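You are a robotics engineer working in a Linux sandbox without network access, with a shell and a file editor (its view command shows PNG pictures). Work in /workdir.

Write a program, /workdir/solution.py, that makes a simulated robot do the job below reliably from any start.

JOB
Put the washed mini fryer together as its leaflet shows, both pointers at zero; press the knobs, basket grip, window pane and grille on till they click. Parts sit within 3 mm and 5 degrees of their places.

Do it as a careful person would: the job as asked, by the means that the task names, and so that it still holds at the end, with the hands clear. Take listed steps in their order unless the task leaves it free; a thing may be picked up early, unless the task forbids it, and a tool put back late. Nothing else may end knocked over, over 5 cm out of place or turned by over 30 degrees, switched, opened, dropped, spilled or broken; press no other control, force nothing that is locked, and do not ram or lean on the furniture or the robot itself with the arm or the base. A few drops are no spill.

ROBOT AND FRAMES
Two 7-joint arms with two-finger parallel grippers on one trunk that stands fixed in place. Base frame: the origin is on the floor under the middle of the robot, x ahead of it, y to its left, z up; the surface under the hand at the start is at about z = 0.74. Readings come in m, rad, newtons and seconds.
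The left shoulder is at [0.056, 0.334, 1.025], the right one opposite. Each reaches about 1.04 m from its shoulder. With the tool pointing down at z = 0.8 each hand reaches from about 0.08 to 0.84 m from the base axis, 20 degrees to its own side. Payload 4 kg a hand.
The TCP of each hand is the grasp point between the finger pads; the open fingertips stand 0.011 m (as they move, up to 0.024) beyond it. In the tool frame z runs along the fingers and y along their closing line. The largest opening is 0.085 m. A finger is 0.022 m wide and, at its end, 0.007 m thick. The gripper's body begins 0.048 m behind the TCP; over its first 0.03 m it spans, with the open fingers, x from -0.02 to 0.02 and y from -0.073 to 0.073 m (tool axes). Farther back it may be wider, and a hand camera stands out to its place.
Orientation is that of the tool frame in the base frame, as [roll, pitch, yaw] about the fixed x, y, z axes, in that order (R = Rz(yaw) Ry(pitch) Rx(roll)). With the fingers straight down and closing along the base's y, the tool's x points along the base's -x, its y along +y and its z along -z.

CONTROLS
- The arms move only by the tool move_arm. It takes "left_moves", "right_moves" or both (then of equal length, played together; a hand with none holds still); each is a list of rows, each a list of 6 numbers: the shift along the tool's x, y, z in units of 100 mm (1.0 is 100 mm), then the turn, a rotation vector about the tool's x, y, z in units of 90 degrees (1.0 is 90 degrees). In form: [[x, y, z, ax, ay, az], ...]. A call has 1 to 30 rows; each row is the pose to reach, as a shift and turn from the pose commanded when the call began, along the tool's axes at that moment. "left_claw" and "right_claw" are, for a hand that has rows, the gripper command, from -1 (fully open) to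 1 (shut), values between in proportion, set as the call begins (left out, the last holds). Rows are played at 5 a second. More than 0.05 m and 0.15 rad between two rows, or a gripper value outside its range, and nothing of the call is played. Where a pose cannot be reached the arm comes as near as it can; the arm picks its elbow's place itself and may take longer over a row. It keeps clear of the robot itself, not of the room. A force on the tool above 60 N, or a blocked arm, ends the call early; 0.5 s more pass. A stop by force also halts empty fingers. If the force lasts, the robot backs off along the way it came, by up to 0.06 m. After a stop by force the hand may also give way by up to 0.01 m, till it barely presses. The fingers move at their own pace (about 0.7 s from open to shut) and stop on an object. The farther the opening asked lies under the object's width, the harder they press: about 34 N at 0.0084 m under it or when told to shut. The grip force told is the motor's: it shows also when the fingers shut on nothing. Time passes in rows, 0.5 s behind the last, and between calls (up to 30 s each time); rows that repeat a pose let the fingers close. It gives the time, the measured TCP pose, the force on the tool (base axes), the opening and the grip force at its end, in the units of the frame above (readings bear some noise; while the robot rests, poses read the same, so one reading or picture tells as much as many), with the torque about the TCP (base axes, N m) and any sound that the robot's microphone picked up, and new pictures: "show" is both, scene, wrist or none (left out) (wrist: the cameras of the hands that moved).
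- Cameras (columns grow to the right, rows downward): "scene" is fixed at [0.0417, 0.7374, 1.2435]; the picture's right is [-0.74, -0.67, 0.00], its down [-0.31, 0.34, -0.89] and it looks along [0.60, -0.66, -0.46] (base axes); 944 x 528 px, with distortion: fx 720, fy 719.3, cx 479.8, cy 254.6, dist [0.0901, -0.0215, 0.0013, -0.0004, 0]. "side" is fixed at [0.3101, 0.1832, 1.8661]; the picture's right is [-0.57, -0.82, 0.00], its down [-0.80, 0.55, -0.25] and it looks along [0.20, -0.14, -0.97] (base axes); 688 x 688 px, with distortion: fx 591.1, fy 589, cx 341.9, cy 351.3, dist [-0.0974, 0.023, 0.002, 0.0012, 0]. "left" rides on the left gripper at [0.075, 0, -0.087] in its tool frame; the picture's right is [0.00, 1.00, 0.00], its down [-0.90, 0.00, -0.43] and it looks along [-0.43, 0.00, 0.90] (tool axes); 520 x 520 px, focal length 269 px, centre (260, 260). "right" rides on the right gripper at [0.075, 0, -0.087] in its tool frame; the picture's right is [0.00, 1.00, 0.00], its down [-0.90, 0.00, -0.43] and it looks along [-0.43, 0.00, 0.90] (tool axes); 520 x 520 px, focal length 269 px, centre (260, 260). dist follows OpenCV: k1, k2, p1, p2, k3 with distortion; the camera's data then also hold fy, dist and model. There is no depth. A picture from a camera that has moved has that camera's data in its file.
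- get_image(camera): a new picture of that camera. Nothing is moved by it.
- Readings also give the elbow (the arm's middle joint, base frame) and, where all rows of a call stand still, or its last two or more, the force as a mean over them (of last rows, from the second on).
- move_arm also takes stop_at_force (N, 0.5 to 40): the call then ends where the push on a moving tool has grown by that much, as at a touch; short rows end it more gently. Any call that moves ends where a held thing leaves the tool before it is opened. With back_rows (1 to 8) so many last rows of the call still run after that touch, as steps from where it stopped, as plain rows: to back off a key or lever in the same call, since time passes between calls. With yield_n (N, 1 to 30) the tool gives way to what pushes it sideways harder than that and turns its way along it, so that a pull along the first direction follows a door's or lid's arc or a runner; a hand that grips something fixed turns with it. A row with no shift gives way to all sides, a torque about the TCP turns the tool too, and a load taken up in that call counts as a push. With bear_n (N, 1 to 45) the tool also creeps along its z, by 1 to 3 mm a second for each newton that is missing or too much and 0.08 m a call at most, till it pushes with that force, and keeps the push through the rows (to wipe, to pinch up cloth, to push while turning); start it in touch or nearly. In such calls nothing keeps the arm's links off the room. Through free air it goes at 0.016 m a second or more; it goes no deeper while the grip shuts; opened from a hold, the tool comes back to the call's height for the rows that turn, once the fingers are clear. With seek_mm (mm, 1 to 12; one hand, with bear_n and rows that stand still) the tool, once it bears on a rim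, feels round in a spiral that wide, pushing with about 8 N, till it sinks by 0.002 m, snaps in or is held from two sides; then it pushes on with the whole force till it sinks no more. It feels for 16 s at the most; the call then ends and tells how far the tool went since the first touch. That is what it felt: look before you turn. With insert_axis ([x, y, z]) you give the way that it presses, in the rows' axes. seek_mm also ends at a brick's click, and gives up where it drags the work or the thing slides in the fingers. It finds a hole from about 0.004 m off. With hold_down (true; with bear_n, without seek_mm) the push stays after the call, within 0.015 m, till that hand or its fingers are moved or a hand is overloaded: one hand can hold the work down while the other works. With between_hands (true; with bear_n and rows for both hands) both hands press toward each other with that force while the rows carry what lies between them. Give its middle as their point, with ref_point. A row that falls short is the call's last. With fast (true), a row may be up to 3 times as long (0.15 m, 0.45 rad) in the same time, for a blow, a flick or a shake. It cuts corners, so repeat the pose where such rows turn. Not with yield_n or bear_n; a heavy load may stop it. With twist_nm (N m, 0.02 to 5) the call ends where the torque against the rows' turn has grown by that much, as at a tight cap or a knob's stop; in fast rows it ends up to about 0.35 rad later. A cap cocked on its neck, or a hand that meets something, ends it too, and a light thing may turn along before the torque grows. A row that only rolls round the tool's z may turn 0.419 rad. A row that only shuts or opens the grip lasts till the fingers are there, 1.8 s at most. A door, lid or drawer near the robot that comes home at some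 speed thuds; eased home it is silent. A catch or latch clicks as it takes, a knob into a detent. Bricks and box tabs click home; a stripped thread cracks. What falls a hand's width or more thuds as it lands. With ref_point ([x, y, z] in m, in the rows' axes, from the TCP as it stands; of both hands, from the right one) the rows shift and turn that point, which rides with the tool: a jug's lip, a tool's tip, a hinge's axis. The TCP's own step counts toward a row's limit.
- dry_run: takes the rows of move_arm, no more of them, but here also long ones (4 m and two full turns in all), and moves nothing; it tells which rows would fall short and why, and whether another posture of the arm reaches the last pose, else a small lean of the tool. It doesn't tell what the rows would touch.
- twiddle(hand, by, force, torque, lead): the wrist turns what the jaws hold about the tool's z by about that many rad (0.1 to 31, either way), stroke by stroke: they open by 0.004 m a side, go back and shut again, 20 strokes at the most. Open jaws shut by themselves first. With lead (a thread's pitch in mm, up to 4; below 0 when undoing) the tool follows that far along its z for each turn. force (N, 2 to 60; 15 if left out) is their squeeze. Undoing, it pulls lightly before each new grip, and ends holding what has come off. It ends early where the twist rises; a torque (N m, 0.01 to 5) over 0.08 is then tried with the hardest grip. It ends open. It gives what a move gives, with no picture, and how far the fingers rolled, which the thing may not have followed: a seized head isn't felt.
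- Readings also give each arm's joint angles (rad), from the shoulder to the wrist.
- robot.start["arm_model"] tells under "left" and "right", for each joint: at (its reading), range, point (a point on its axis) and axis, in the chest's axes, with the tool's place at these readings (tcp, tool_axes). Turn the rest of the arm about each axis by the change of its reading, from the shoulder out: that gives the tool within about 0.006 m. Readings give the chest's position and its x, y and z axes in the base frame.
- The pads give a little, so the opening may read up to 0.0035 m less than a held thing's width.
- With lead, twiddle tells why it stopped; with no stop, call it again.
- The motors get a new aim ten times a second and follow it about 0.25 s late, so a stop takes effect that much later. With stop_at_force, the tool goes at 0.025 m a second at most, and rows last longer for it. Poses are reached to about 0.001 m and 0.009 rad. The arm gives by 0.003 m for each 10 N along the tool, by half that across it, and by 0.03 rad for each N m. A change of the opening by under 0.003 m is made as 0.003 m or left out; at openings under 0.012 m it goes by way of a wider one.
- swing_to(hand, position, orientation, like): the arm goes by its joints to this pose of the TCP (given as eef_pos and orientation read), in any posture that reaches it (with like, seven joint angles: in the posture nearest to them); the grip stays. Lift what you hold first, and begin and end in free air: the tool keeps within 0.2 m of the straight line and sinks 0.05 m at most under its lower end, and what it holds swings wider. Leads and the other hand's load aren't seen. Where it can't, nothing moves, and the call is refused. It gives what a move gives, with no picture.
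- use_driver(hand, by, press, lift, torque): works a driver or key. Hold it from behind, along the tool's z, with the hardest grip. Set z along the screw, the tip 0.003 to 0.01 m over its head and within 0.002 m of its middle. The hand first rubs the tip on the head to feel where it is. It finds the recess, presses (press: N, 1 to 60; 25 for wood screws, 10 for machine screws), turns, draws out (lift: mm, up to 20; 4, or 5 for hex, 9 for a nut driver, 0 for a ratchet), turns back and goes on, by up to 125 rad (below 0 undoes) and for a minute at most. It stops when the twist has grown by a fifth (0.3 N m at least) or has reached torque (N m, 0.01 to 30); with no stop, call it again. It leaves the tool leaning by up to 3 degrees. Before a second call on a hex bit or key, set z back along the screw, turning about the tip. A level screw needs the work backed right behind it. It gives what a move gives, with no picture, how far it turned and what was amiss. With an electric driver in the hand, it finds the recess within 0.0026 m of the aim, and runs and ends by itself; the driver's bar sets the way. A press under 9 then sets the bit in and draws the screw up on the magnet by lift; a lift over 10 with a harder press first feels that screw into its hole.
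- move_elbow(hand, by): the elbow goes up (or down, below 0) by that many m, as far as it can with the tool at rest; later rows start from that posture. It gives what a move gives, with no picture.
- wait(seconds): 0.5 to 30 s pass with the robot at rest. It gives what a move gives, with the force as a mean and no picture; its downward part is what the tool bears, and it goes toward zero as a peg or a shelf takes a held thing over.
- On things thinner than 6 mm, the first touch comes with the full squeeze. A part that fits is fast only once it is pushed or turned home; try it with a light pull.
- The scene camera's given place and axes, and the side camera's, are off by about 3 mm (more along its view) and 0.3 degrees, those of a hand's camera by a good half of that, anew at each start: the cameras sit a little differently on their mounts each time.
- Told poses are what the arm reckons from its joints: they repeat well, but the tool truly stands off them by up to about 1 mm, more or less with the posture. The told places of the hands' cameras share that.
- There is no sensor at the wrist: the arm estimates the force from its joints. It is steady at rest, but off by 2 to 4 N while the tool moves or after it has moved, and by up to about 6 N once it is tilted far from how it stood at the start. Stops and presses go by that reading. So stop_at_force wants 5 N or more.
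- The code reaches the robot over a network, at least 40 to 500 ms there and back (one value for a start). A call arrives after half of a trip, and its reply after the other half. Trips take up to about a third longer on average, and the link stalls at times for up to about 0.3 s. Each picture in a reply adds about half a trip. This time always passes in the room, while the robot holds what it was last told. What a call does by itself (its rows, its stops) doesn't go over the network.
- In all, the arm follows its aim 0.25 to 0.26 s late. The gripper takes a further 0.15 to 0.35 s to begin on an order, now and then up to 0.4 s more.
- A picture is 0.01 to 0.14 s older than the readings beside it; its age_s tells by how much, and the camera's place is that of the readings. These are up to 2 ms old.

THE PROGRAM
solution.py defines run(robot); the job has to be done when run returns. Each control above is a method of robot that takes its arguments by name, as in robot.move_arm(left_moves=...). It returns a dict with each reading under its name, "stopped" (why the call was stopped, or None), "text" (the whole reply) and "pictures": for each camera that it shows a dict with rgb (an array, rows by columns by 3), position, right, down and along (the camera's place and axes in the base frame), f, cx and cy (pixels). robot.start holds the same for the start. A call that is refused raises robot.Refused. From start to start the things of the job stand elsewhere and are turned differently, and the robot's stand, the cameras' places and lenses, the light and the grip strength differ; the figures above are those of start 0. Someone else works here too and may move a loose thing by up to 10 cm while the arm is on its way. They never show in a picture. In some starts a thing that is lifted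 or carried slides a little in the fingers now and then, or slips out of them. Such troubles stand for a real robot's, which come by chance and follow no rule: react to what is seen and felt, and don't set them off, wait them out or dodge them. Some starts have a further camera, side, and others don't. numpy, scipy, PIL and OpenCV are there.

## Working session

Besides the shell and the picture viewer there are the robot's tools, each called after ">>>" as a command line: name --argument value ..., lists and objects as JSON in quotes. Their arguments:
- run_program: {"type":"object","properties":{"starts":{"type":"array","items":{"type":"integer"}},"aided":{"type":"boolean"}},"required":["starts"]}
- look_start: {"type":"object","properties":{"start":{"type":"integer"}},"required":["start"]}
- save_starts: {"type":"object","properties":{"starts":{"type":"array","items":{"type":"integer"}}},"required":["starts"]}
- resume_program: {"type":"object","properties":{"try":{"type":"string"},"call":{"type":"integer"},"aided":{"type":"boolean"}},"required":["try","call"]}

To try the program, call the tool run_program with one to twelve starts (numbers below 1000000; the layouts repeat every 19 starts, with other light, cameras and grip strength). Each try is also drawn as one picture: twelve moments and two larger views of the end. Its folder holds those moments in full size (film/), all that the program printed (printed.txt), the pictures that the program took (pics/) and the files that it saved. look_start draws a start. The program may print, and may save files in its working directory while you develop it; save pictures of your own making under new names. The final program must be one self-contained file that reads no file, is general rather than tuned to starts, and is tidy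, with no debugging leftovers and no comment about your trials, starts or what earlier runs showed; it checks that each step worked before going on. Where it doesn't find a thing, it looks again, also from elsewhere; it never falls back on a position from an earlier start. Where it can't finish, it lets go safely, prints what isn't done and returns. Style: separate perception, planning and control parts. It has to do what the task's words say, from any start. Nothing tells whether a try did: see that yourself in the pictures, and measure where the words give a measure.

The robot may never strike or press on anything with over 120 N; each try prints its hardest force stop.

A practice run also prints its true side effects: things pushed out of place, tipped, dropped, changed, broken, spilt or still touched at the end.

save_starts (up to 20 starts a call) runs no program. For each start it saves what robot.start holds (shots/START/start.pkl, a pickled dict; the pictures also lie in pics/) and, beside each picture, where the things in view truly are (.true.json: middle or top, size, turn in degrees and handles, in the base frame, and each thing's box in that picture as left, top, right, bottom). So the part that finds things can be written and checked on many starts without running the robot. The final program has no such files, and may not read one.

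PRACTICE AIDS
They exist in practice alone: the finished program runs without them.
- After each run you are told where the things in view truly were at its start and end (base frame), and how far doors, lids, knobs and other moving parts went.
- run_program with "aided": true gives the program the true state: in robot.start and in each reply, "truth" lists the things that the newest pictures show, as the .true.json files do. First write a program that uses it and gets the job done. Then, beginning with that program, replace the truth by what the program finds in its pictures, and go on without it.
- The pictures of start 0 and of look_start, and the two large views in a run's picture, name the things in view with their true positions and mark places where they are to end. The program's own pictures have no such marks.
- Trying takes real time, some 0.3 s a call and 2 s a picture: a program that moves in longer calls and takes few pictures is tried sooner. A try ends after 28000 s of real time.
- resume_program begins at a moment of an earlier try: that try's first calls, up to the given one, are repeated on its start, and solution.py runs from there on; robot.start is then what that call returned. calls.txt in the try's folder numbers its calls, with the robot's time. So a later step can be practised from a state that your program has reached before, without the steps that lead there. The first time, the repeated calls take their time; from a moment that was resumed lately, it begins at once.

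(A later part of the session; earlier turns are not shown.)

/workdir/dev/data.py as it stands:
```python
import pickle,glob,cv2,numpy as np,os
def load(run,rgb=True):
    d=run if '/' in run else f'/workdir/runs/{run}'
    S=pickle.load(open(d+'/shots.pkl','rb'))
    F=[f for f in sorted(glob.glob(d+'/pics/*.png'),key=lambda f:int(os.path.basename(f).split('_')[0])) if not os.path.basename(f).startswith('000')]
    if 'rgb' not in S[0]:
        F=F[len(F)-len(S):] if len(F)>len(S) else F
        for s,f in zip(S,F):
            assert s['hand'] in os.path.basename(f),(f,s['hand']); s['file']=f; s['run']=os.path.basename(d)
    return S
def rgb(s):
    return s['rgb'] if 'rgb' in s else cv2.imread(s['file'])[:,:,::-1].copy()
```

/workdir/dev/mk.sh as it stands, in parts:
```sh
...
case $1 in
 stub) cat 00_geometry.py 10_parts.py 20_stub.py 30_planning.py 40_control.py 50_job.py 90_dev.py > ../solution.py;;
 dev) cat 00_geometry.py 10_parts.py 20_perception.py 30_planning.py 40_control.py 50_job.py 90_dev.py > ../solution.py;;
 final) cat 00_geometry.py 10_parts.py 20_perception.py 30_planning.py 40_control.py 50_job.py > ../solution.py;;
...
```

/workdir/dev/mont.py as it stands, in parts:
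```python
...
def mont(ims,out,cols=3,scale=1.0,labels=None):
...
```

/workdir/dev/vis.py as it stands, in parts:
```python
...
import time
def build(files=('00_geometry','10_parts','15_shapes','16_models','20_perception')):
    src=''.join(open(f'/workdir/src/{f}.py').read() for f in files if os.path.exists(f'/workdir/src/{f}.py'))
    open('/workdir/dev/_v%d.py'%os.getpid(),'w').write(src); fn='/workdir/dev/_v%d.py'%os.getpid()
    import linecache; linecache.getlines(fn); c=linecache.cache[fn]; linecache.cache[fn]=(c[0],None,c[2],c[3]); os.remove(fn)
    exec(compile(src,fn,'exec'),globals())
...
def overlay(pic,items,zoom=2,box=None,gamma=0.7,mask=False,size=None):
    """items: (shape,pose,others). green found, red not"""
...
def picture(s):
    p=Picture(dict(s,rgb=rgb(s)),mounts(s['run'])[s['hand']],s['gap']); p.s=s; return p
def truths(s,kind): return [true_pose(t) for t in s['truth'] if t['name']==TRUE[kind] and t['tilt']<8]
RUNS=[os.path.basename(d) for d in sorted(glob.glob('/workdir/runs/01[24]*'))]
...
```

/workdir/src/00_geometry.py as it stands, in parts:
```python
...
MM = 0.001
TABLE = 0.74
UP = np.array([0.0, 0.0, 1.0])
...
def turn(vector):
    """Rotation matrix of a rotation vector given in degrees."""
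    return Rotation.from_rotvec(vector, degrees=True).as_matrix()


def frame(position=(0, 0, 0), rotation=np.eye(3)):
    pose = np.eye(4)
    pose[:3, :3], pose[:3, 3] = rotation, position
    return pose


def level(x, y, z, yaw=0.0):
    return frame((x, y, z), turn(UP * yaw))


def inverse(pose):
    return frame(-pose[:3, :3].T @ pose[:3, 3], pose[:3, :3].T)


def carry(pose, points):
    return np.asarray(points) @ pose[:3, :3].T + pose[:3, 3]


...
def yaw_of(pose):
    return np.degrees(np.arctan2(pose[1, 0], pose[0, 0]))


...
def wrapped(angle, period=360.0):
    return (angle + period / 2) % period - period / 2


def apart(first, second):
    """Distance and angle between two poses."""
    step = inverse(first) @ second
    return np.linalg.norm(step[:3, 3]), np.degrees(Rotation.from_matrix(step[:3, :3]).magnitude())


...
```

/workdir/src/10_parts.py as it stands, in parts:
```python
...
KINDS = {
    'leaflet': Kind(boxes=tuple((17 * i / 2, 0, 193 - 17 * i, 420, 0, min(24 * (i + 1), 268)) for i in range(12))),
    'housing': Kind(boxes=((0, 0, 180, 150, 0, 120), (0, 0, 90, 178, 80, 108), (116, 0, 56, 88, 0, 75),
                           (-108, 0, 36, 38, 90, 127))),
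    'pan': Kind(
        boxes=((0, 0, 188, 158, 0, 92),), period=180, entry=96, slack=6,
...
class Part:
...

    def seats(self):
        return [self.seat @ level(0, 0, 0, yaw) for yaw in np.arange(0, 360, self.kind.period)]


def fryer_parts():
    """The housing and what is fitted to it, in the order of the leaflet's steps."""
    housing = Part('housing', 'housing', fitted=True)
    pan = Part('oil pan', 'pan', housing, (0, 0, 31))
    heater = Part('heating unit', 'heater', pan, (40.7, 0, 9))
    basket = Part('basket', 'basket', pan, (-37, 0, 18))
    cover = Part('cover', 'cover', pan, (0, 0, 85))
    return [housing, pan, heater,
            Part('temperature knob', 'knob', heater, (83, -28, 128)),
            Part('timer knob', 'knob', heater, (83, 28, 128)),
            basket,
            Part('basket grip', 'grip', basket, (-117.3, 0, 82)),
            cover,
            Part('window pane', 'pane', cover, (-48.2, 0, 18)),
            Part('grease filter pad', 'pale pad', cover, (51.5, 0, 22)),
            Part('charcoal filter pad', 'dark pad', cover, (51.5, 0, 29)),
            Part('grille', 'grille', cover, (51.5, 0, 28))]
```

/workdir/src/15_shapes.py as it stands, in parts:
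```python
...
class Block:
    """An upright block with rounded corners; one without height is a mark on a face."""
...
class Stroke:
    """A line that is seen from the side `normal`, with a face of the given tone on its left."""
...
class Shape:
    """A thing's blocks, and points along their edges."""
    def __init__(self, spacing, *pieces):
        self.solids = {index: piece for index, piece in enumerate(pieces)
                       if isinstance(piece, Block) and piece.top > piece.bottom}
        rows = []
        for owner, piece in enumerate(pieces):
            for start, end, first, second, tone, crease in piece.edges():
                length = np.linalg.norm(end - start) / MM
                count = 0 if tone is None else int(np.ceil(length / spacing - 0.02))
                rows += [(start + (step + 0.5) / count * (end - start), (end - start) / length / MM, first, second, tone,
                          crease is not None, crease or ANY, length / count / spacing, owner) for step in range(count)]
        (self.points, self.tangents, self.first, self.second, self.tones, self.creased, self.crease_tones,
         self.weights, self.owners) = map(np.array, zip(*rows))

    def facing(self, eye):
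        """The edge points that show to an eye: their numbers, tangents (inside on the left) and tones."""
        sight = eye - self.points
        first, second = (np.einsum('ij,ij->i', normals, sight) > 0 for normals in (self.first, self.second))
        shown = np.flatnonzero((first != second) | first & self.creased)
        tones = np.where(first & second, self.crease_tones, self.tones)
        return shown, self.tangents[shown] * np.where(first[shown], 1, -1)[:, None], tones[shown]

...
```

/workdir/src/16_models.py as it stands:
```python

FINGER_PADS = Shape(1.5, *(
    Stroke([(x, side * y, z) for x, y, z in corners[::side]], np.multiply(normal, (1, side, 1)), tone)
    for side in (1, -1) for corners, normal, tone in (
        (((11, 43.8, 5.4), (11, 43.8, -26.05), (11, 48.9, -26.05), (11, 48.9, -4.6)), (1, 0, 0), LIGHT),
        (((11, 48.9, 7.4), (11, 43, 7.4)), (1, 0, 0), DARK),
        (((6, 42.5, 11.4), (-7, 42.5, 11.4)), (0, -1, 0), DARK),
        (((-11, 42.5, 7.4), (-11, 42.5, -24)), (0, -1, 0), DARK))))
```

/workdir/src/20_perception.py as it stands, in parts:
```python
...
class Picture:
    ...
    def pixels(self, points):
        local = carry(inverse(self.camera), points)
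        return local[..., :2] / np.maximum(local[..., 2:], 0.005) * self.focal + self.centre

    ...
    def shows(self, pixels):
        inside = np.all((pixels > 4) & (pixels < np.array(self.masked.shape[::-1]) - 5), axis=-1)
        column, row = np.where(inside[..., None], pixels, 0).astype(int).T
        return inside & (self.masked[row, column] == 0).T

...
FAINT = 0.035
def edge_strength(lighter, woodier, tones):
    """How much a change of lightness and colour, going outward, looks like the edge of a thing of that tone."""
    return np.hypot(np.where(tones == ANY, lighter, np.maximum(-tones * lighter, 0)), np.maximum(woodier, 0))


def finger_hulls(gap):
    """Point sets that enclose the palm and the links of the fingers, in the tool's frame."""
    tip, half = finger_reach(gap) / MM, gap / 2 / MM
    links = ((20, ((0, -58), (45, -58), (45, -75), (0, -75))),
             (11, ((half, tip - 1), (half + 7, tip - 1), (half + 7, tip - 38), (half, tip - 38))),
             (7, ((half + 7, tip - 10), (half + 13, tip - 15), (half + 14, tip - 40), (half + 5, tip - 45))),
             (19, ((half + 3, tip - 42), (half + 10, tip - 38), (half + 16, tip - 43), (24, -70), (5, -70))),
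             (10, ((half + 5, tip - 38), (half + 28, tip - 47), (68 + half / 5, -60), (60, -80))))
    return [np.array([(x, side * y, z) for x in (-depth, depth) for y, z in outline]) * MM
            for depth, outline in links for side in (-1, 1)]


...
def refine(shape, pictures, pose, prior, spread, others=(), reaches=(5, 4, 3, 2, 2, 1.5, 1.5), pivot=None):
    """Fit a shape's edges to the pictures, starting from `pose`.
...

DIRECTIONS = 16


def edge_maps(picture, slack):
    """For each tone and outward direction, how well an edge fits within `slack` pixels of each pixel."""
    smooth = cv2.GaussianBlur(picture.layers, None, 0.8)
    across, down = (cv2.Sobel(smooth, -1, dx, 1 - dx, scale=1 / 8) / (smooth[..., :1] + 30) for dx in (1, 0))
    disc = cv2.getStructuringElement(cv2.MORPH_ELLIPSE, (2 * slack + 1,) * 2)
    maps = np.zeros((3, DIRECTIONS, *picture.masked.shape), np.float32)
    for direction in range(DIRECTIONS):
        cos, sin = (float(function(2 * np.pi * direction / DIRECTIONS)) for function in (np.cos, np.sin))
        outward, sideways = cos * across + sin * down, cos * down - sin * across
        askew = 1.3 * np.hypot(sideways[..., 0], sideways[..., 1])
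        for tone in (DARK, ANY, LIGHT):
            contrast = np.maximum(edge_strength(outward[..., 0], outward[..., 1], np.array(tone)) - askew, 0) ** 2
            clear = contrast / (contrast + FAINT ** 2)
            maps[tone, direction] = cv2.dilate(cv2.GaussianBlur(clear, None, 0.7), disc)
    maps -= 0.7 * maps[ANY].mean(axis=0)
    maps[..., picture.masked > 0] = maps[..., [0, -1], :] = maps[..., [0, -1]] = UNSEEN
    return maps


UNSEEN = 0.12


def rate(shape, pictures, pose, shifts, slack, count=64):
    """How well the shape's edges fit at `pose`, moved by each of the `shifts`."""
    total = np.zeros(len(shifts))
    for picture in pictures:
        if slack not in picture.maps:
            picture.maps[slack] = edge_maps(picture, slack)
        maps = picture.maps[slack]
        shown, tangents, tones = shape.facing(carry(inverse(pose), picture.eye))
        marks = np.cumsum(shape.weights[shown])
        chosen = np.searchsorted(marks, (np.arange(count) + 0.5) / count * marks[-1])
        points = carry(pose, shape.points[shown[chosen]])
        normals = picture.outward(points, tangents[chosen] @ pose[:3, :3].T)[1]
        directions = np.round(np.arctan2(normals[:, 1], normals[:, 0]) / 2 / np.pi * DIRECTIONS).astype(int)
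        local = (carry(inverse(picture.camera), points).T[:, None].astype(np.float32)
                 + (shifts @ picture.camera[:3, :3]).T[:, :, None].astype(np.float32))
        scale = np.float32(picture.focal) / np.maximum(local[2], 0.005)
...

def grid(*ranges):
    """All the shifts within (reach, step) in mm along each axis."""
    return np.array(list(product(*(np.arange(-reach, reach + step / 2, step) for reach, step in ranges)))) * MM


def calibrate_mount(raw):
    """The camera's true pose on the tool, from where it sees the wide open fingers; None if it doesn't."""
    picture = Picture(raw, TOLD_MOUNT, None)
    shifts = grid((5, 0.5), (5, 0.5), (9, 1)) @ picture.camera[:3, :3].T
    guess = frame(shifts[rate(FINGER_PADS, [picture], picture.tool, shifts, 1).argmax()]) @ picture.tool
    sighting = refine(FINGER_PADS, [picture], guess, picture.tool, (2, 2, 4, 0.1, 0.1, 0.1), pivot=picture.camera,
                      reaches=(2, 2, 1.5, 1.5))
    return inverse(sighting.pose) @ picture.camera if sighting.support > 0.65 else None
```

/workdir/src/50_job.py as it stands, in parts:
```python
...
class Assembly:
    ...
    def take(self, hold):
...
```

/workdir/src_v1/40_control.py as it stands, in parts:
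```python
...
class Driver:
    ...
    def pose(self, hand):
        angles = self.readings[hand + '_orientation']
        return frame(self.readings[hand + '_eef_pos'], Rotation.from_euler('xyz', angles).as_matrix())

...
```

View /workdir/v/a.png

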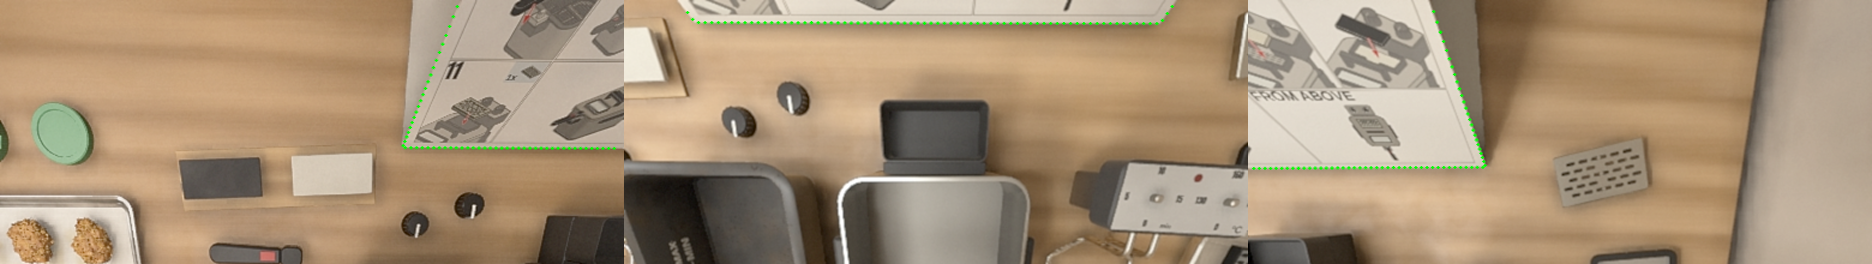

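```bash
cd /workdir/src && python - <<'E'
s=open('16_models.py').read()
s+='''

def mark(x, y, length, breadth, radius, z, tone):
    return Block(x, y, length, breadth, radius, z, z, tone)


SHAPES = {
    'leaflet': Shape(6, Stroke(((61, 210, 265), (-96.6, 210, 4.2), (-96.6, -210, 4.2), (61, -210, 265)), (-0.86, 0, 0.52), LIGHT)),
    'housing': Shape(
        4, Block(-0.9, 0, 178.9, 149, 21.6, 10, 119.2, LIGHT, wall=2.8, hole=DARK), Block(-0.9, 0, 179.1, 151.4, 22, 0, 10),
        Block(122, 0, 43.8, 88.8, 6, 0, 72.8, wall=2), Block(94, 0, 12, 88, 0, 0, 73, None), Block(-107.7, 0, 34, 39.9, 0, 100, 118.2),
        *(Block(-0.9, side * 81.8, 78.5, 14, 3, 81.7, 95.7) for side in (-1, 1))),
    'pan': Shape(4, Block(0, 0, 187.2, 157.3, 25.9, 89.7, 91.7, wall=9.9, hole=DARK),
                 Block(0, 0, 168.6, 138.8, 16, 0, 89.7, flare=2.9, wall=2)),
    'heater': Shape(
        3, Block(81.1, 0, 51.7, 111.9, 8.7, 90.5, 125.5), mark(81.1, 0, 46.5, 106.7, 0, 127.1, LIGHT),
        mark(97.2, 0, 6.4, 6.4, 3.2, 127.1, DARK), *(mark(x, 0, 10.2, 108.4, 0, 8, LIGHT) for x in (-88.5, -23.2)),
        *(mark(-56, y, 54, 3.1, 0, 2, LIGHT) for y in (-50.2, -18.1, 18.1, 50.2))),
    'knob': Shape(1.2, Block(-0.2, 0, 24.1, 24.1, 12.05, 0.25, 15.5, flare=2), mark(-6.8, 0, 13.75, 2.7, 0, 17.3, LIGHT)),
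    'basket': Shape(
        3, mark(24.6, 0, 125.5, 111.5, 14.9, 56, LIGHT), mark(24.6, 0, 122.3, 108.3, 13.3, 56, DARK),
        Block(-77.7, 0, 22.8, 27.1, 0, 71, 81.6, ANY, crease=ANY), Block(-77.6, 0, 12.4, 11.6, 0, 81.6, 92.1, ANY, crease=ANY),
        *(mark(-53, side * 9.9, 26, 1.75, 0, 78.1, LIGHT) for side in (-1, 1))),
    'grip': Shape(
        2, Block(39.5, 0, 24.7, 22.2, 6.7, 0.6, 16.9), Block(-6.5, 0, 89.5, 19.7, 9.3, 3.8, 16.4, taper=-0.3),
        Block(34, 0, 13, 19, 3, 3, 19, None), mark(13.5, 0, 15.7, 9.8, 0, 19.7, LIGHT)),
    'cover': Shape(
        3, Block(0, 0, 185.8, 156.1, 25.3, 4, 20, ANY, flare=-0.8, crease=LIGHT), mark(-48, 0, 37.5, 87.4, 4, 21.3, DARK),
        Block(0, 0, 13, 82.2, 2.5, 46.1, 51), Block(51.9, 0, 45.4, 89.5, 0, 21.7, 36.2, wall=3),
        *(Block(51.9 + side * 23, 0, 8, 26, 0, 21, 39, None) for side in (-1, 1))),
    'pane': Shape(2, Block(0, 0, 49.75, 99.8, 11.4, 4.9, 11, wall=8.9, hole=LIGHT)),
    'pale pad': Shape(2, Block(0, 0, 37.9, 81.75, 1, 1.2, 6.5, ANY, crease=LIGHT)),
    'dark pad': Shape(2, Block(0, 0, 37.6, 81.65, 1, 1.4, 6.3)),
    'grille': Shape(
        2.5, Block(0, 0, 49.5, 94.6, 2, 0, 10.2, ANY, crease=LIGHT),
        *(mark(7.74 * row, side * (16.7 - 6.7 * (row % 2) + 13.4 * slot), 3.6, 9.9, 1.4, 11.3, DARK)
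          for row in range(-2, 3) for side in (-1, 1) for slot in range(2 + row % 2))),
}
'''
open('16_models.py','w').write(s)
s=open('10_parts.py').read()
s=s.replace("(17 * i / 2, 0, 193 - 17 * i, 420, 0, min(24 * (i + 1), 268)) for i in range(12)","(7 * i, 0, 193 - 14 * i, 420, 0, 28 + 24 * i) for i in range(11)")
s=s.replace("(83, -28, 128)","(81.1, -28, 128)").replace("(83, 28, 128)","(81.1, 28, 128)")
open('10_parts.py','w').write(s)
s=open('20_perception.py').read()
s=s.replace("((20, ((0, -58), (45, -58), (45, -75), (0, -75))),","((20, ((0, -50), (25, -50), (45, -58), (45, -75), (0, -75))),")
open('20_perception.py','w').write(s)
E
cd ../dev && cat > q3.py <<'E'
from vis import *
# how the dense score separates the truth from the rest
def field(shape,pics,z,period,step,slack,dyaw,count=48,tile=0.2):
    out=[]
    for cx in np.arange(0.45,0.9,tile):
      for cy in np.arange(-0.44,0.45,tile):
        P=[p for p in pics if p.shows(p.pixels(np.array([[cx+a,cy+b,z] for a in(-.08,0,.08) for b in (-.08,0,.08)]))).any()]
        sh=grid((tile*500,step),(tile*500,step),(0,1))
        for yaw in np.arange(0,period,dyaw):
            r=rate(shape,P,level(cx,cy,z,yaw),sh,slack,count); i=r.argmax(); out.append((r[i],cx+sh[i,0],cy+sh[i,1],yaw))
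    return np.array(sorted(out,reverse=True))
for run in sys.argv[1:]:
    S=load(run)[2:7]; pics=[picture(s) for s in S]
    for kind,sh in SHAPES.items():
        T={}
        for s in S:
            for P in truths(s,kind): T[tuple(P[:2,3].round(3))]=P
        T=list(T.values())
        rad=np.percentile(np.linalg.norm(sh.points[:,:2],axis=1),80)/MM
        slack=2 if rad<20 else 3 if rad<70 else 4; step=slack*2.2
        t=time.time(); F=field(sh,pics,T[0][2,3],KINDS[kind].period,step,slack,360/np.ceil(360/np.degrees(1.3*step/rad)))
        good=np.any([(np.hypot(F[:,1]-P[0,3],F[:,2]-P[1,3])<0.012)&(abs(wrapped(F[:,3]-yaw_of(P),KINDS[kind].period))<(12 if rad>20 else 30)) for P in T],0)
        near=np.any([(np.hypot(F[:,1]-P[0,3],F[:,2]-P[1,3])<0.03) for P in T],0)
        print(run,kind,'rad %.0f %.1fs'%(rad,time.time()-t),'true',F[good][:1,0].round(2),'rank',good.argmax(),'near',F[near&~good][:1,0].round(2),'far',F[~near][0].round(2))
E
python q3.py 014_start24 014_start21
```

```text
Traceback (most recent call last):
  File "/workdir/dev/q3.py", line 21, in <module>
    t=time.time(); F=field(sh,pics,T[0][2,3],KINDS[kind].period,step,slack,360/np.ceil(360/np.degrees(1.3*step/rad)))
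                     ~~~~~^^^^^^^^^^^^^^^^^^^^^^^^^^^^^^^^^^^^^^^^^^^^^^^^^^^^^^^^^^^^^^^^^^^^^^^^^^^^^^^^^^^^^^^^^^^
  File "/workdir/dev/q3.py", line 10, in field
    r=rate(shape,P,level(cx,cy,z,yaw),sh,slack,count); i=r.argmax(); out.append((r[i],cx+sh[i,0],cy+sh[i,1],yaw))
  File "/workdir/dev/_v3652.py", line 620, in rate
    chosen = np.searchsorted(marks, (np.arange(count) + 0.5) / count * marks[-1])
                                                                       ~~~~~^^^^
IndexError: index -1 is out of bounds for axis 0 with size 0
```

```bash
cd /workdir/src && python - <<'E'
s=open('20_perception.py').read()
a=s.index('DIRECTIONS = 16'); b=s.index('def grid(')
s=s[:a]+'''DIRECTIONS = 16
UNSEEN = 12             # what an edge that is out of sight counts for, in percent of a clear one


def edge_maps(picture, slack):
    """For each tone and outward direction, how well an edge fits within `slack` pixels of each pixel."""
    if not picture.maps:
        smooth = cv2.GaussianBlur(picture.layers, None, 0.8)
        across, down = (cv2.Sobel(smooth, -1, dx, 1 - dx, scale=1 / 8) / (smooth[..., :1] + 30) for dx in (1, 0))
        picture.maps[0] = np.zeros((3, DIRECTIONS, *picture.masked.shape), np.uint8)
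        for direction in range(DIRECTIONS):
            cos, sin = (float(function(2 * np.pi * direction / DIRECTIONS)) for function in (np.cos, np.sin))
            outward, sideways = cos * across + sin * down, cos * down - sin * across
            askew = 1.3 * np.hypot(sideways[..., 0], sideways[..., 1])
            for tone in (DARK, ANY, LIGHT):
                contrast = np.maximum(edge_strength(outward[..., 0], outward[..., 1], np.array(tone)) - askew, 0) ** 2
                picture.maps[0][tone, direction] = cv2.GaussianBlur(100 * contrast / (contrast + FAINT ** 2), None, 0.7)
    if slack not in picture.maps:
        disc = cv2.getStructuringElement(cv2.MORPH_ELLIPSE, (2 * slack + 1,) * 2)
        maps = np.array([[cv2.dilate(layer, disc) for layer in layers] for layers in picture.maps[0]], np.int8)
        maps -= (0.7 * maps[ANY].mean(axis=0) + UNSEEN).astype(np.int8)
        maps[..., picture.masked > 0] = maps[..., [0, -1], :] = maps[..., [0, -1]] = 0
        picture.maps[slack] = maps
    return picture.maps[slack]


def rate(shape, pictures, pose, shifts, slack, count=48):
    """How well the shape's edges fit at `pose`, moved by each of the `shifts`."""
    total = np.zeros(len(shifts))
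    for picture in pictures:
        maps = edge_maps(picture, slack)
        shown, tangents, tones = shape.facing(carry(inverse(pose), picture.eye))
        if len(shown):
            marks = np.cumsum(shape.weights[shown])
            chosen = np.searchsorted(marks, (np.arange(count) + 0.5) / count * marks[-1])
            points = carry(pose, shape.points[shown[chosen]])
            normals = picture.outward(points, tangents[chosen] @ pose[:3, :3].T)[1]
            directions = np.round(np.arctan2(normals[:, 1], normals[:, 0]) / 2 / np.pi * DIRECTIONS).astype(np.int32)
            local = (carry(inverse(picture.camera), points).T[:, :, None].astype(np.float32)
                     + np.ascontiguousarray((shifts @ picture.camera[:3, :3]).T[:, None], np.float32))
            scale = np.float32(picture.focal) / np.maximum(local[2], 0.005)
            columns, rows = (np.clip(local[axis] * scale + np.float32(picture.centre[axis] + 0.5), 0, size - 1).astype(np.int32)
                             for axis, size in enumerate(picture.masked.shape[::-1]))
            layer = (tones[chosen].astype(np.int32) % 3 * DIRECTIONS + directions % DIRECTIONS) * maps.shape[2]
            total += maps.take((rows + layer[:, None]) * maps.shape[3] + columns).sum(axis=0) / count / 100
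    return total


'''+s[b:]
s=s.replace("rate(FINGER_PADS, [picture], picture.tool, shifts, 1)","rate(FINGER_PADS, [picture], picture.tool, shifts, 1, 64)")
open('20_perception.py','w').write(s)
E
cd ../dev; python q3.py 014_start24 014_start21
```

```text
014_start24 leaflet rad 217 3.2s true [0.7] rank 0 near [0.23] far [ 0.46  0.69 -0.43 90.  ]
014_start24 housing rad 109 1.4s true [0.55] rank 0 near [0.41] far [  0.24   0.57  -0.39 186.  ]
014_start24 pan rad 104 0.6s true [1.14] rank 0 near [0.53] far [ 0.4   0.59 -0.05  0.  ]
014_start24 heater rad 113 1.3s true [0.95] rank 0 near [0.41] far [  0.56   0.47  -0.22 182.86]
014_start24 knob rad 14 1.0s true [1.01] rank 0 near [0.79] far [2.6e-01 6.9e-01 2.8e-01 2.7e+02]
014_start24 basket rad 89 1.0s true [0.69] rank 0 near [0.21] far [  0.52   0.53   0.34 176.33]
014_start24 grip rad 50 1.2s true [0.87] rank 0 near [0.77] far [ 0.47  0.5  -0.39 87.57]
014_start24 cover rad 107 1.3s true [1.14] rank 0 near [1.08] far [  0.39   0.59  -0.23 183.05]
014_start24 pane rad 51 0.6s true [0.84] rank 0 near [0.26] far [ 0.69  0.51 -0.39  9.47]
014_start24 pale pad rad 43 0.4s true [0.53] rank 26 near [0.16] far [ 1.06  0.51 -0.4   0.  ]
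014_start24 dark pad rad 43 0.4s true [0.56] rank 8 near [0.21] far [ 1.09  0.51 -0.39  0.  ]
014_start24 grille rad 49 0.7s true [0.28] rank 10 near [0.16] far [ 0.43  0.5  -0.4  10.  ]
014_start21 leaflet rad 217 4.8s true [0.72] rank 0 near [0.24] far [ 0.43  0.66 -0.43 90.  ]
014_start21 housing rad 109 2.3s true [0.56] rank 0 near [0.36] far [2.20e-01 5.70e-01 1.40e-01 2.76e+02]
014_start21 pan rad 104 0.8s true [1.02] rank 0 near [0.82] far [ 0.35  0.59 -0.05  0.  ]
014_start21 heater rad 113 2.3s true [0.95] rank 0 near [0.38] far [  0.57   0.49  -0.23 188.57]
014_start21 knob rad 14 1.5s true [0.92] rank 0 near [0.75] far [  0.59   0.68   0.29 270.  ]
014_start21 basket rad 89 2.0s true [0.76] rank 0 near [0.34] far [  0.49   0.59   0.34 183.67]
014_start21 grip rad 50 1.9s true [0.44] rank 3 near [0.44] far [ 0.5   0.44 -0.41 77.84]
014_start21 cover rad 107 2.0s true [1.11] rank 0 near [0.99] far [  0.43   0.47  -0.43 256.27]
014_start21 pane rad 51 0.7s true [1.33] rank 0 near [0.77] far [  0.66   0.49  -0.43 161.05]
014_start21 pale pad rad 43 0.5s true [0.38] rank 48 near [0.2] far [  1.16   0.64  -0.42 168.75]
014_start21 dark pad rad 43 0.5s true [0.47] rank 8 near [0.19] far [  0.96   0.4   -0.4  168.75]
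014_start21 grille rad 49 0.7s true [0.23] rank 10 near [0.13] far [  0.37   0.63  -0.43 170.  ]
```

```bash
cd /workdir/src && python - <<'E'
s=open('10_parts.py').read()
s=s.replace('''    def seats(self):
''','''    def distances(self, points):
        """How far each point lies outside its blocks; less than zero within them."""
        boxes, local = np.array(self.kind.boxes) * MM, carry(inverse(self.pose), points)[:, None]
        out = np.dstack([abs(local[..., :2] - boxes[:, :2]) - boxes[:, 2:4] / 2,
                         np.maximum(boxes[:, 4] - local[..., 2], local[..., 2] - boxes[:, 5])])
        return (np.linalg.norm(np.maximum(out, 0), axis=2) + np.minimum(out.max(axis=2), 0)).min(axis=1)

    def seats(self):
''')
open('10_parts.py','w').write(s)
E
cat > 22_finding.py <<'E'


# ======================================================================================
# Perception: finding the parts
# ======================================================================================

BENCH = np.array([(0.36, -0.53), (0.96, 0.45)])     # the corners of the stretch of table that is searched
TILE = 0.2
# How far a part may be from a guess, in mm along and degrees about the base's axes:
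STEADY = (3, 3, 0.3, 0.1, 0.1, 4)       # it has kept its height and tilt
LEVEL = (3, 3, 6, 0.1, 0.1, 4)          # it has kept its tilt
LOOSE = (3, 3, 4, 3, 3, 4)
SURE = 0.55             # this share of a part's edges has to show


def known(things, part):
    return [thing for thing in things if thing is not part and thing.pose is not None]


def shade_of(part, pose, picture):
    """How light the top of a flat part is, compared with what lies round it."""
    levels = []
    for scale in (0.5, 1.9):
        ring = SHAPES[part.kind_name].solids[0].ring(part.kind.height / MM)[::2]
        spots = np.vstack([np.linspace(start, end, 6) for start, end in zip(ring, np.roll(ring, -1, axis=0))])
        pixels = picture.pixels(carry(pose, spots * (scale, 0.7, 1)))
        columns, rows = pixels[picture.shows(pixels)].astype(int).T
        levels.append(np.median(picture.layers[rows, columns, 0]) if len(rows) else np.nan)
    return levels[0] / levels[1]


def fit_part(part, pictures, things, guess, spread):
    others = [(SHAPES[thing.kind_name], thing.pose) for thing in known(things, part)]
    pivot = frame(carry(guess, part.kind.corners).mean(axis=0))
    return refine(SHAPES[part.kind_name], pictures, guess, guess, spread, others, pivot=pivot)


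def follow(part, pictures, things, guess, spread=STEADY):
    """Measure a part that lies within a centimetre of `guess`."""
    shape = SHAPES[part.kind_name]
    shifts = grid((9, 1.5), (9, 1.5), (0, 1))
    options = []
    for yaw in np.array([0, -1, 1, -2, 2, -3, 3]) * np.degrees(0.002 / shape.radius):
        pose = frame(guess[:3, 3], turn(UP * yaw) @ guess[:3, :3])
        scores = rate(shape, pictures, pose, shifts, 2, 96)
        options.append((scores.max(), frame(shifts[scores.argmax()]) @ pose))
    starts = guess, max(options, key=lambda option: option[0])[1]
    return max((fit_part(part, pictures, things, start, spread) for start in starts), key=lambda sighting: sighting.support)


def likely_poses(part, pictures, things, rests, area, count):
    """The poses on the bare table, between the corners `area`, at which the part's edges fit best."""
    shape = SHAPES[part.kind_name]
    slack = 2 + int(np.searchsorted((0.02, 0.07), shape.radius))
    step = 2.2 * slack
    yaws = np.linspace(0, part.kind.period, int(part.kind.period / np.degrees(1.3 * step * MM / shape.radius)), endpoint=False)
    counts = np.ceil(np.ptp(area, axis=0) / TILE - 0.01).astype(int)
    size = np.ptp(area, axis=0) / counts
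    found = [np.empty((0, 5))]
    for tile in np.ndindex(*counts):
        middle = np.append(area[0] + (np.array(tile) + 0.5) * size, TABLE)
        shifts = grid((size[0] / 2 / MM, step), (size[1] / 2 / MM, step), (0, 1))
        for thing in known(things, part):
            shifts = shifts[thing.distances(middle + shifts + UP * 0.005) > 0.002]
        showing = [picture for picture in pictures if picture.shows(picture.pixels(middle + shifts)).any()]
        for (number, rest), yaw in product(enumerate(rests), yaws):
            scores = rate(shape, showing, level(*middle, yaw) @ rest, shifts, slack)
            good = scores > 0.1
            found.append(np.column_stack([scores[good], (middle + shifts[good])[:, :2], np.tile((yaw, number), (good.sum(), 1))]))
    found = np.vstack(found)
    for _ in range(count):
        if len(found):
            _, x, y, yaw, number = found[found[:, 0].argmax()]
            yield level(x, y, TABLE, yaw) @ rests[int(number)]
            found = found[(np.hypot(found[:, 1] - x, found[:, 2] - y) > 0.02) | (found[:, 4] != number)
                          | (abs(wrapped(found[:, 3] - yaw, part.kind.period)) > 3 * yaws[1])]
E
python - <<'E'
s=open('/workdir/src/15_shapes.py').read()
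s=s.replace("""map(np.array, zip(*rows))
""","""map(np.array, zip(*rows))
        self.radius = np.percentile(np.linalg.norm(self.points[:, :2], axis=1), 80)
""")
open('/workdir/src/15_shapes.py','w').write(s)
s=open('/workdir/dev/vis.py').read()
s=s.replace("'16_models','20_perception')","'16_models','20_perception','22_finding')")
open('/workdir/dev/vis.py','w').write(s)
E
cd ../dev; cat > q4.py <<'E'
from vis import *
ORDER=['leaflet','housing','cover','pan','heater','basket','pane','grille','grip','dark pad','pale pad','knob','knob']
for run in RUNS[int(sys.argv[1])::2]:
    S=load(run)[2:7]; pics=[picture(s) for s in S]; things=[]; t0=time.time()
    for kind in ORDER:
        part=Part(kind,kind); T=[P for s in S for P in truths(s,kind)]
        pad='pad' in kind
        C=[fit_part(part,pics,things,P,LEVEL if pad else STEADY) for P in likely_poses(part,pics,things,[frame(UP*(0.008 if pad else 0))],BENCH,8)]
        def err(c):
            P=min(T,key=lambda P:apart(P,c.pose)[0]); return np.linalg.norm((P-c.pose)[:2,3])*1e3,(c.pose-P)[2,3]*1e3,wrapped(yaw_of(c.pose)-yaw_of(P),KINDS[kind].period)
        E=[err(c) for c in C]; ok=[e[0]<3 and abs(e[2])<6 for e in E]
        good=[(c.support,c.seen,i,*e) for i,(c,e,o) in enumerate(zip(C,E,ok)) if o]; bad=[(c.support,c.seen,e[0],e[2]) for c,e,o in zip(C,E,ok) if not o and c.seen>0.4]
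        g=max(good) if good else None
        print('R',run[-2:],kind.replace(' ','_'),'%.2f %.2f %d %.1f %.1f %.1f'%g if g else '0 0 9 0 0 0','%.2f %.2f %.0f %.0f'%max(bad) if bad else '0 0 0 0')
        part.pose=C[g[2]].pose if g else T[0]; things.append(part)
    print('T',time.time()-t0,flush=True)
E
export OMP_NUM_THREADS=1 OPENBLAS_NUM_THREADS=1; python q4.py 0 > /tmp/a0 & python q4.py 1 > /tmp/a1; wait; cat /tmp/a0 /tmp/a1 > /tmp/a; grep ^T /tmp/a | head -3; python - <<'E'
import numpy as np,collections
D=collections.defaultdict(list)
for l in open('/tmp/a'):
    if l[0]=='R': w=l.split(); D[w[2]].append([float(x) for x in [w[1]]+w[3:]])
for k,v in D.items():
    v=np.array(v); print(k,'sup min %.2f med %.2f seen min %.2f rank max %d xy max %.1f z %.1f..%.1f yaw %.1f | bad max %.2f'%(v[:,1].min(),np.median(v[:,1]),v[:,2].min(),v[:,3].max(),v[:,4].max(),v[:,5].min(),v[:,5].max(),abs(v[:,6]).max(),v[:,7].max()))
    for r in v:
        if r[1]<r[7]+0.12: print('    ',r)
E
```

```text
T 33.30887055397034
T 22.413326740264893
T 20.033857345581055
leaflet sup min 0.00 med 0.85 seen min 0.00 rank max 9 xy max 1.5 z -0.2..0.6 yaw 0.4 | bad max 0.71
     [ 2.30e+01  7.40e-01  4.30e-01  0.00e+00  4.00e-01  1.00e-01 -0.00e+00
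  6.30e-01  4.80e-01  4.35e+02  9.00e+01]
     [3.30e+01 7.30e-01 4.60e-01 0.00e+00 1.50e+00 6.00e-01 3.00e-01 6.20e-01
 5.00e-01 4.37e+02 9.10e+01]
     [ 3.50e+01  7.30e-01  4.50e-01  0.00e+00  1.50e+00  3.00e-01 -2.00e-01
  6.80e-01  4.60e-01  4.17e+02  8.90e+01]
     [34.    0.    0.    9.    0.    0.    0.    0.65  0.49 83.   -0.  ]
housing sup min 0.59 med 0.63 seen min 1.00 rank max 0 xy max 1.7 z -0.5..0.7 yaw 0.2 | bad max 0.60
     [ 2.3e+01  6.1e-01  1.0e+00  0.0e+00  7.0e-01 -1.0e-01  0.0e+00  5.0e-01
  1.0e+00  2.0e+00 -1.8e+02]
     [  30.      0.66    1.      0.      1.1     0.3     0.      0.55    1.
    1.   -180.  ]
     [  22.      0.6     1.      0.      1.1    -0.3     0.      0.49    1.
    1.   -180.  ]
     [ 28.     0.67   1.     0.     1.     0.7    0.     0.56   1.     2.
 180.  ]
     [  31.      0.67    1.      0.      0.7     0.6     0.2     0.57    1.
    2.   -180.  ]
     [  33.      0.71    1.      0.      0.2     0.3     0.2     0.6     1.
    2.   -180.  ]
     [ 3.5e+01  6.1e-01  1.0e+00  0.0e+00  8.0e-01  3.0e-01  1.0e-01  5.1e-01
  1.0e+00  1.0e+00 -1.8e+02]
     [ 2.1e+01  6.1e-01  1.0e+00  0.0e+00  4.0e-01 -1.0e-01  1.0e-01  5.1e-01
  1.0e+00  1.0e+00 -1.8e+02]
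     [  24.      0.59    1.      0.      0.7    -0.2     0.      0.49    1.
    2.   -180.  ]
     [ 2.6e+01  6.1e-01  1.0e+00  0.0e+00  6.0e-01 -3.0e-01  1.0e-01  5.1e-01
  1.0e+00  1.0e+00 -1.8e+02]
     [ 3.2e+01  6.4e-01  1.0e+00  0.0e+00  3.0e-01  1.0e-01  1.0e-01  5.3e-01
  1.0e+00  2.0e+00 -1.8e+02]
cover sup min 0.77 med 0.85 seen min 1.00 rank max 0 xy max 2.3 z -0.9..0.4 yaw 0.6 | bad max 0.70
pan sup min 0.00 med 0.72 seen min 0.00 rank max 9 xy max 2.2 z -0.8..1.0 yaw 0.7 | bad max 0.48
     [26.   0.   0.   9.   0.   0.   0.   0.4  1.  22.   1. ]
     [ 34.     0.     0.     9.     0.     0.     0.     0.41   1.    21.
 -90.  ]
heater sup min 0.75 med 0.84 seen min 0.91 rank max 0 xy max 2.4 z -0.0..1.6 yaw 0.7 | bad max 0.71
     [ 2.50e+01  8.20e-01  1.00e+00  0.00e+00  9.00e-01  7.00e-01 -1.00e-01
  7.10e-01  8.50e-01  1.12e+02 -1.80e+02]
     [ 24.     0.76   0.99   0.     2.     0.4   -0.6    0.66   0.93 111.
 180.  ]
     [  34.      0.82    0.95    0.      0.      0.2    -0.      0.71    0.88
  111.   -180.  ]
basket sup min 0.62 med 0.83 seen min 1.00 rank max 0 xy max 1.9 z -0.6..-0.0 yaw 2.0 | bad max 0.77
     [  21.      0.62    1.      0.      0.8    -0.5    -2.      0.68    0.89
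   50.   -180.  ]
pane sup min 0.92 med 0.97 seen min 1.00 rank max 0 xy max 2.5 z -1.0..-0.1 yaw 0.6 | bad max 0.65
grille sup min 0.82 med 0.90 seen min 0.98 rank max 7 xy max 2.6 z -0.9..0.2 yaw 0.4 | bad max 0.55
grip sup min 0.69 med 0.92 seen min 1.00 rank max 0 xy max 2.1 z -0.7..0.0 yaw 1.2 | bad max 0.71
dark_pad sup min 0.98 med 0.98 seen min 1.00 rank max 3 xy max 1.7 z -2.9..-0.2 yaw 0.5 | bad max 0.75
pale_pad sup min 0.71 med 0.93 seen min 1.00 rank max 3 xy max 2.8 z -5.9..2.4 yaw 0.6 | bad max 0.98
     [ 23.     0.93   1.     0.     2.8   -0.    -0.6    0.83   1.   114.
  -1.  ]
     [ 30.     0.95   1.     0.     1.1    0.4   -0.5    0.94   0.85 114.
  -0.  ]
     [ 2.00e+01  9.40e-01  1.00e+00  0.00e+00  1.20e+00 -6.00e-01  1.00e-01
  9.40e-01  9.90e-01  1.15e+02 -0.00e+00]
     [ 22.     0.75   1.     0.     0.7   -4.5    0.3    0.94   0.78 115.
   0.  ]
     [ 25.     0.71   1.     0.     1.4   -5.9   -0.3    0.91   0.99 114.
  -0.  ]
     [ 28.     0.97   1.     0.     0.3   -0.3    0.     0.98   0.55 116.
   0.  ]
     [ 31.     0.91   1.     0.     2.4    2.4   -0.3    0.93   0.93 115.
  -0.  ]
     [ 3.30e+01  9.60e-01  1.00e+00  0.00e+00  1.60e+00  1.40e+00 -1.00e-01
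  9.30e-01  9.90e-01  1.15e+02 -0.00e+00]
     [ 27.     0.94   1.     0.     1.1    0.8    0.6    0.92   1.   114.
   0.  ]
     [ 35.     0.85   1.     0.     1.     1.5    0.3    0.95   0.48 116.
  -0.  ]
     [ 21.     0.9    1.     2.     1.9   -0.7   -0.     0.86   0.68 117.
  -0.  ]
     [ 24.     0.97   1.     3.     0.5   -0.2    0.2    0.95   0.88 115.
   0.  ]
     [ 29.     0.75   1.     0.     0.7   -3.     0.2    0.93   0.88 115.
  -0.  ]
     [ 32.     0.86   1.     2.     0.4   -3.9   -0.     0.98   0.56 117.
  -0.  ]
     [ 3.40e+01  9.30e-01  1.00e+00  1.00e+00  7.00e-01 -1.80e+00  1.00e-01
  9.30e-01  9.90e-01  1.14e+02  0.00e+00]
knob sup min 0.00 med 0.91 seen min 0.00 rank max 9 xy max 2.1 z -0.8..0.8 yaw 5.4 | bad max 0.94
     [25.    0.94  1.    0.    1.1  -0.   -0.7   0.94  1.    1.   -6.  ]
     [25.    0.    0.    9.    0.    0.    0.    0.94  1.    1.   -6.  ]
     [31.    0.87  1.    1.    1.2   0.4   3.8   0.85  1.    2.   -6.  ]
     [31.    0.    0.    9.    0.    0.    0.    0.85  1.    2.   -6.  ]
     [24.    0.96  1.    1.    0.5   0.2   1.3   0.91  1.    1.   -6.  ]
     [24.    0.    0.    9.    0.    0.    0.    0.91  1.    1.   -6.  ]
     [ 34.     0.93   1.     0.     0.9   -0.6   -0.3    0.86   1.     1.
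 -10.  ]
     [ 34.     0.     0.     9.     0.     0.     0.     0.86   1.     1.
 -10.  ]
```

```bash
cd /workdir/dev; cat > q5.py <<'E'
from vis import *
out=[]
for run,kind in (('014_start26','pan'),('014_start34','pan'),('014_start34','leaflet'),('014_start21','basket')):
    S=load(run)[2:7]; pics=[picture(s) for s in S]
    things=[Part(k,k,pose=[P for s in S for P in truths(s,k)][0]) for k in (('housing','cover','leaflet') if kind!='leaflet' else ())]
    part=Part(kind,kind); T=[P for s in S for P in truths(s,kind)][0]; print(run,kind,T[:3,3],yaw_of(T))
    for P in likely_poses(part,pics,things,[np.eye(4)],BENCH,3):
        c=fit_part(part,pics,things,P,STEADY); print('  ',((P-T)[:2,3]*1e3).round(1),round(yaw_of(P)),'->',((c.pose-T)[:2,3]*1e3).round(1),round(yaw_of(c.pose),1),round(c.support,2))
    c=fit_part(part,pics,things,T,STEADY); print('  from truth',((c.pose-T)[:2,3]*1e3).round(1),round(c.support,2),[(round(d.support,2),round(d.seen,2),((d.pose-T)[:2,3]*1e3).round(1).tolist()) for d in [fit_part(part,[p],things,T,STEADY) for p in pics]])
    best=sorted(pics,key=lambda p:-fit_part(part,[p],things,T,STEADY).seen)[0]
    out.append(overlay(best,[(SHAPES[kind],c.pose,[(SHAPES[t.kind_name],t.pose) for t in things])],size=480))
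mont(out,'/workdir/v/a.png',4)
E
python q5.py | sed 's/np.float64//g'
```

```text
014_start26 pan [0.504 0.152 0.74 ] 0.0
   [ 5.6 -6. ] 0 -> [ 1.9 -4.8] -1.1 0.25
   [ 14.4 -14.8] 96 -> [ 14.4 -15.3] 90.9 0.38
   [32. -6.] 0 -> [32.8 -5.3] -0.9 0.15
  from truth [-0.7 -0.5] 0.69 [((0.92), (1.0), [-0.7, -0.1]), ((0.64), (0.53), [-0.0, -0.0]), ((0.61), (0.73), [1.2, -1.1]), (0.0, 0.0, [0.0, 0.0]), (0.0, 0.0, [0.0, 0.0])]
014_start34 pan [0.522 0.15  0.74 ] -4.0
   [-3.6 -4. ] 174 -> [-2.1 -2.7] 172.4 0.3
   [22.8 -4. ] 0 -> [21.5 -2.2] -1.7 0.24
   [ 14.  -21.6] 90 -> [ 13.9 -21.1] 89.4 0.19
  from truth [-0.1  0. ] 0.72 [((0.91), (1.0), [-0.2, 0.4]), ((0.62), (0.69), [0.2, 0.7]), ((0.68), (0.8), [0.9, -0.6]), (0.0, 0.0, [0.0, 0.0]), (0.0, 0.0, [0.0, 0.0])]
014_start34 leaflet [ 0.896 -0.052  0.74 ] -1.0
   [4.8 2. ] 0 -> [2.8 1.2] -0.3 0.46
   [-221.6 -381.2] 91 -> [-224.  -382.1] 89.8 0.61
   [-168.8 -381.2] 91 -> [-174.4 -382.3] 89.8 0.63
  from truth [ 0.7 -1.2] 0.93 [(0.0, 0.0, [0.0, 0.0]), ((0.91), (0.35), [0.3, -0.7]), ((0.97), (0.45), [0.6, -2.0]), ((0.95), (0.41), [1.1, -1.3]), (0.0, 0.0, [0.0, 0.0])]
014_start21 basket [0.541 0.336 0.74 ] 3.0000000000000004
   [ 3.8 -2.8] 0 -> [ 0.8 -0.3] 1.0 0.62
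   [54.2  6. ] -173 -> [49.9  3.5] -177.0 0.68
   [ 19.  -20.4] 82 -> [ 19.8 -20.1] 81.9 0.32
  from truth [0.4 1.2] 0.88 [((0.94), (1.0), [0.3, 0.8]), ((0.93), (0.88), [1.6, 1.4]), ((0.73), (0.11), [1.2, -1.0]), (0.0, 0.0, [0.0, 0.0]), (0.0, 0.0, [0.0, 0.0])]
```

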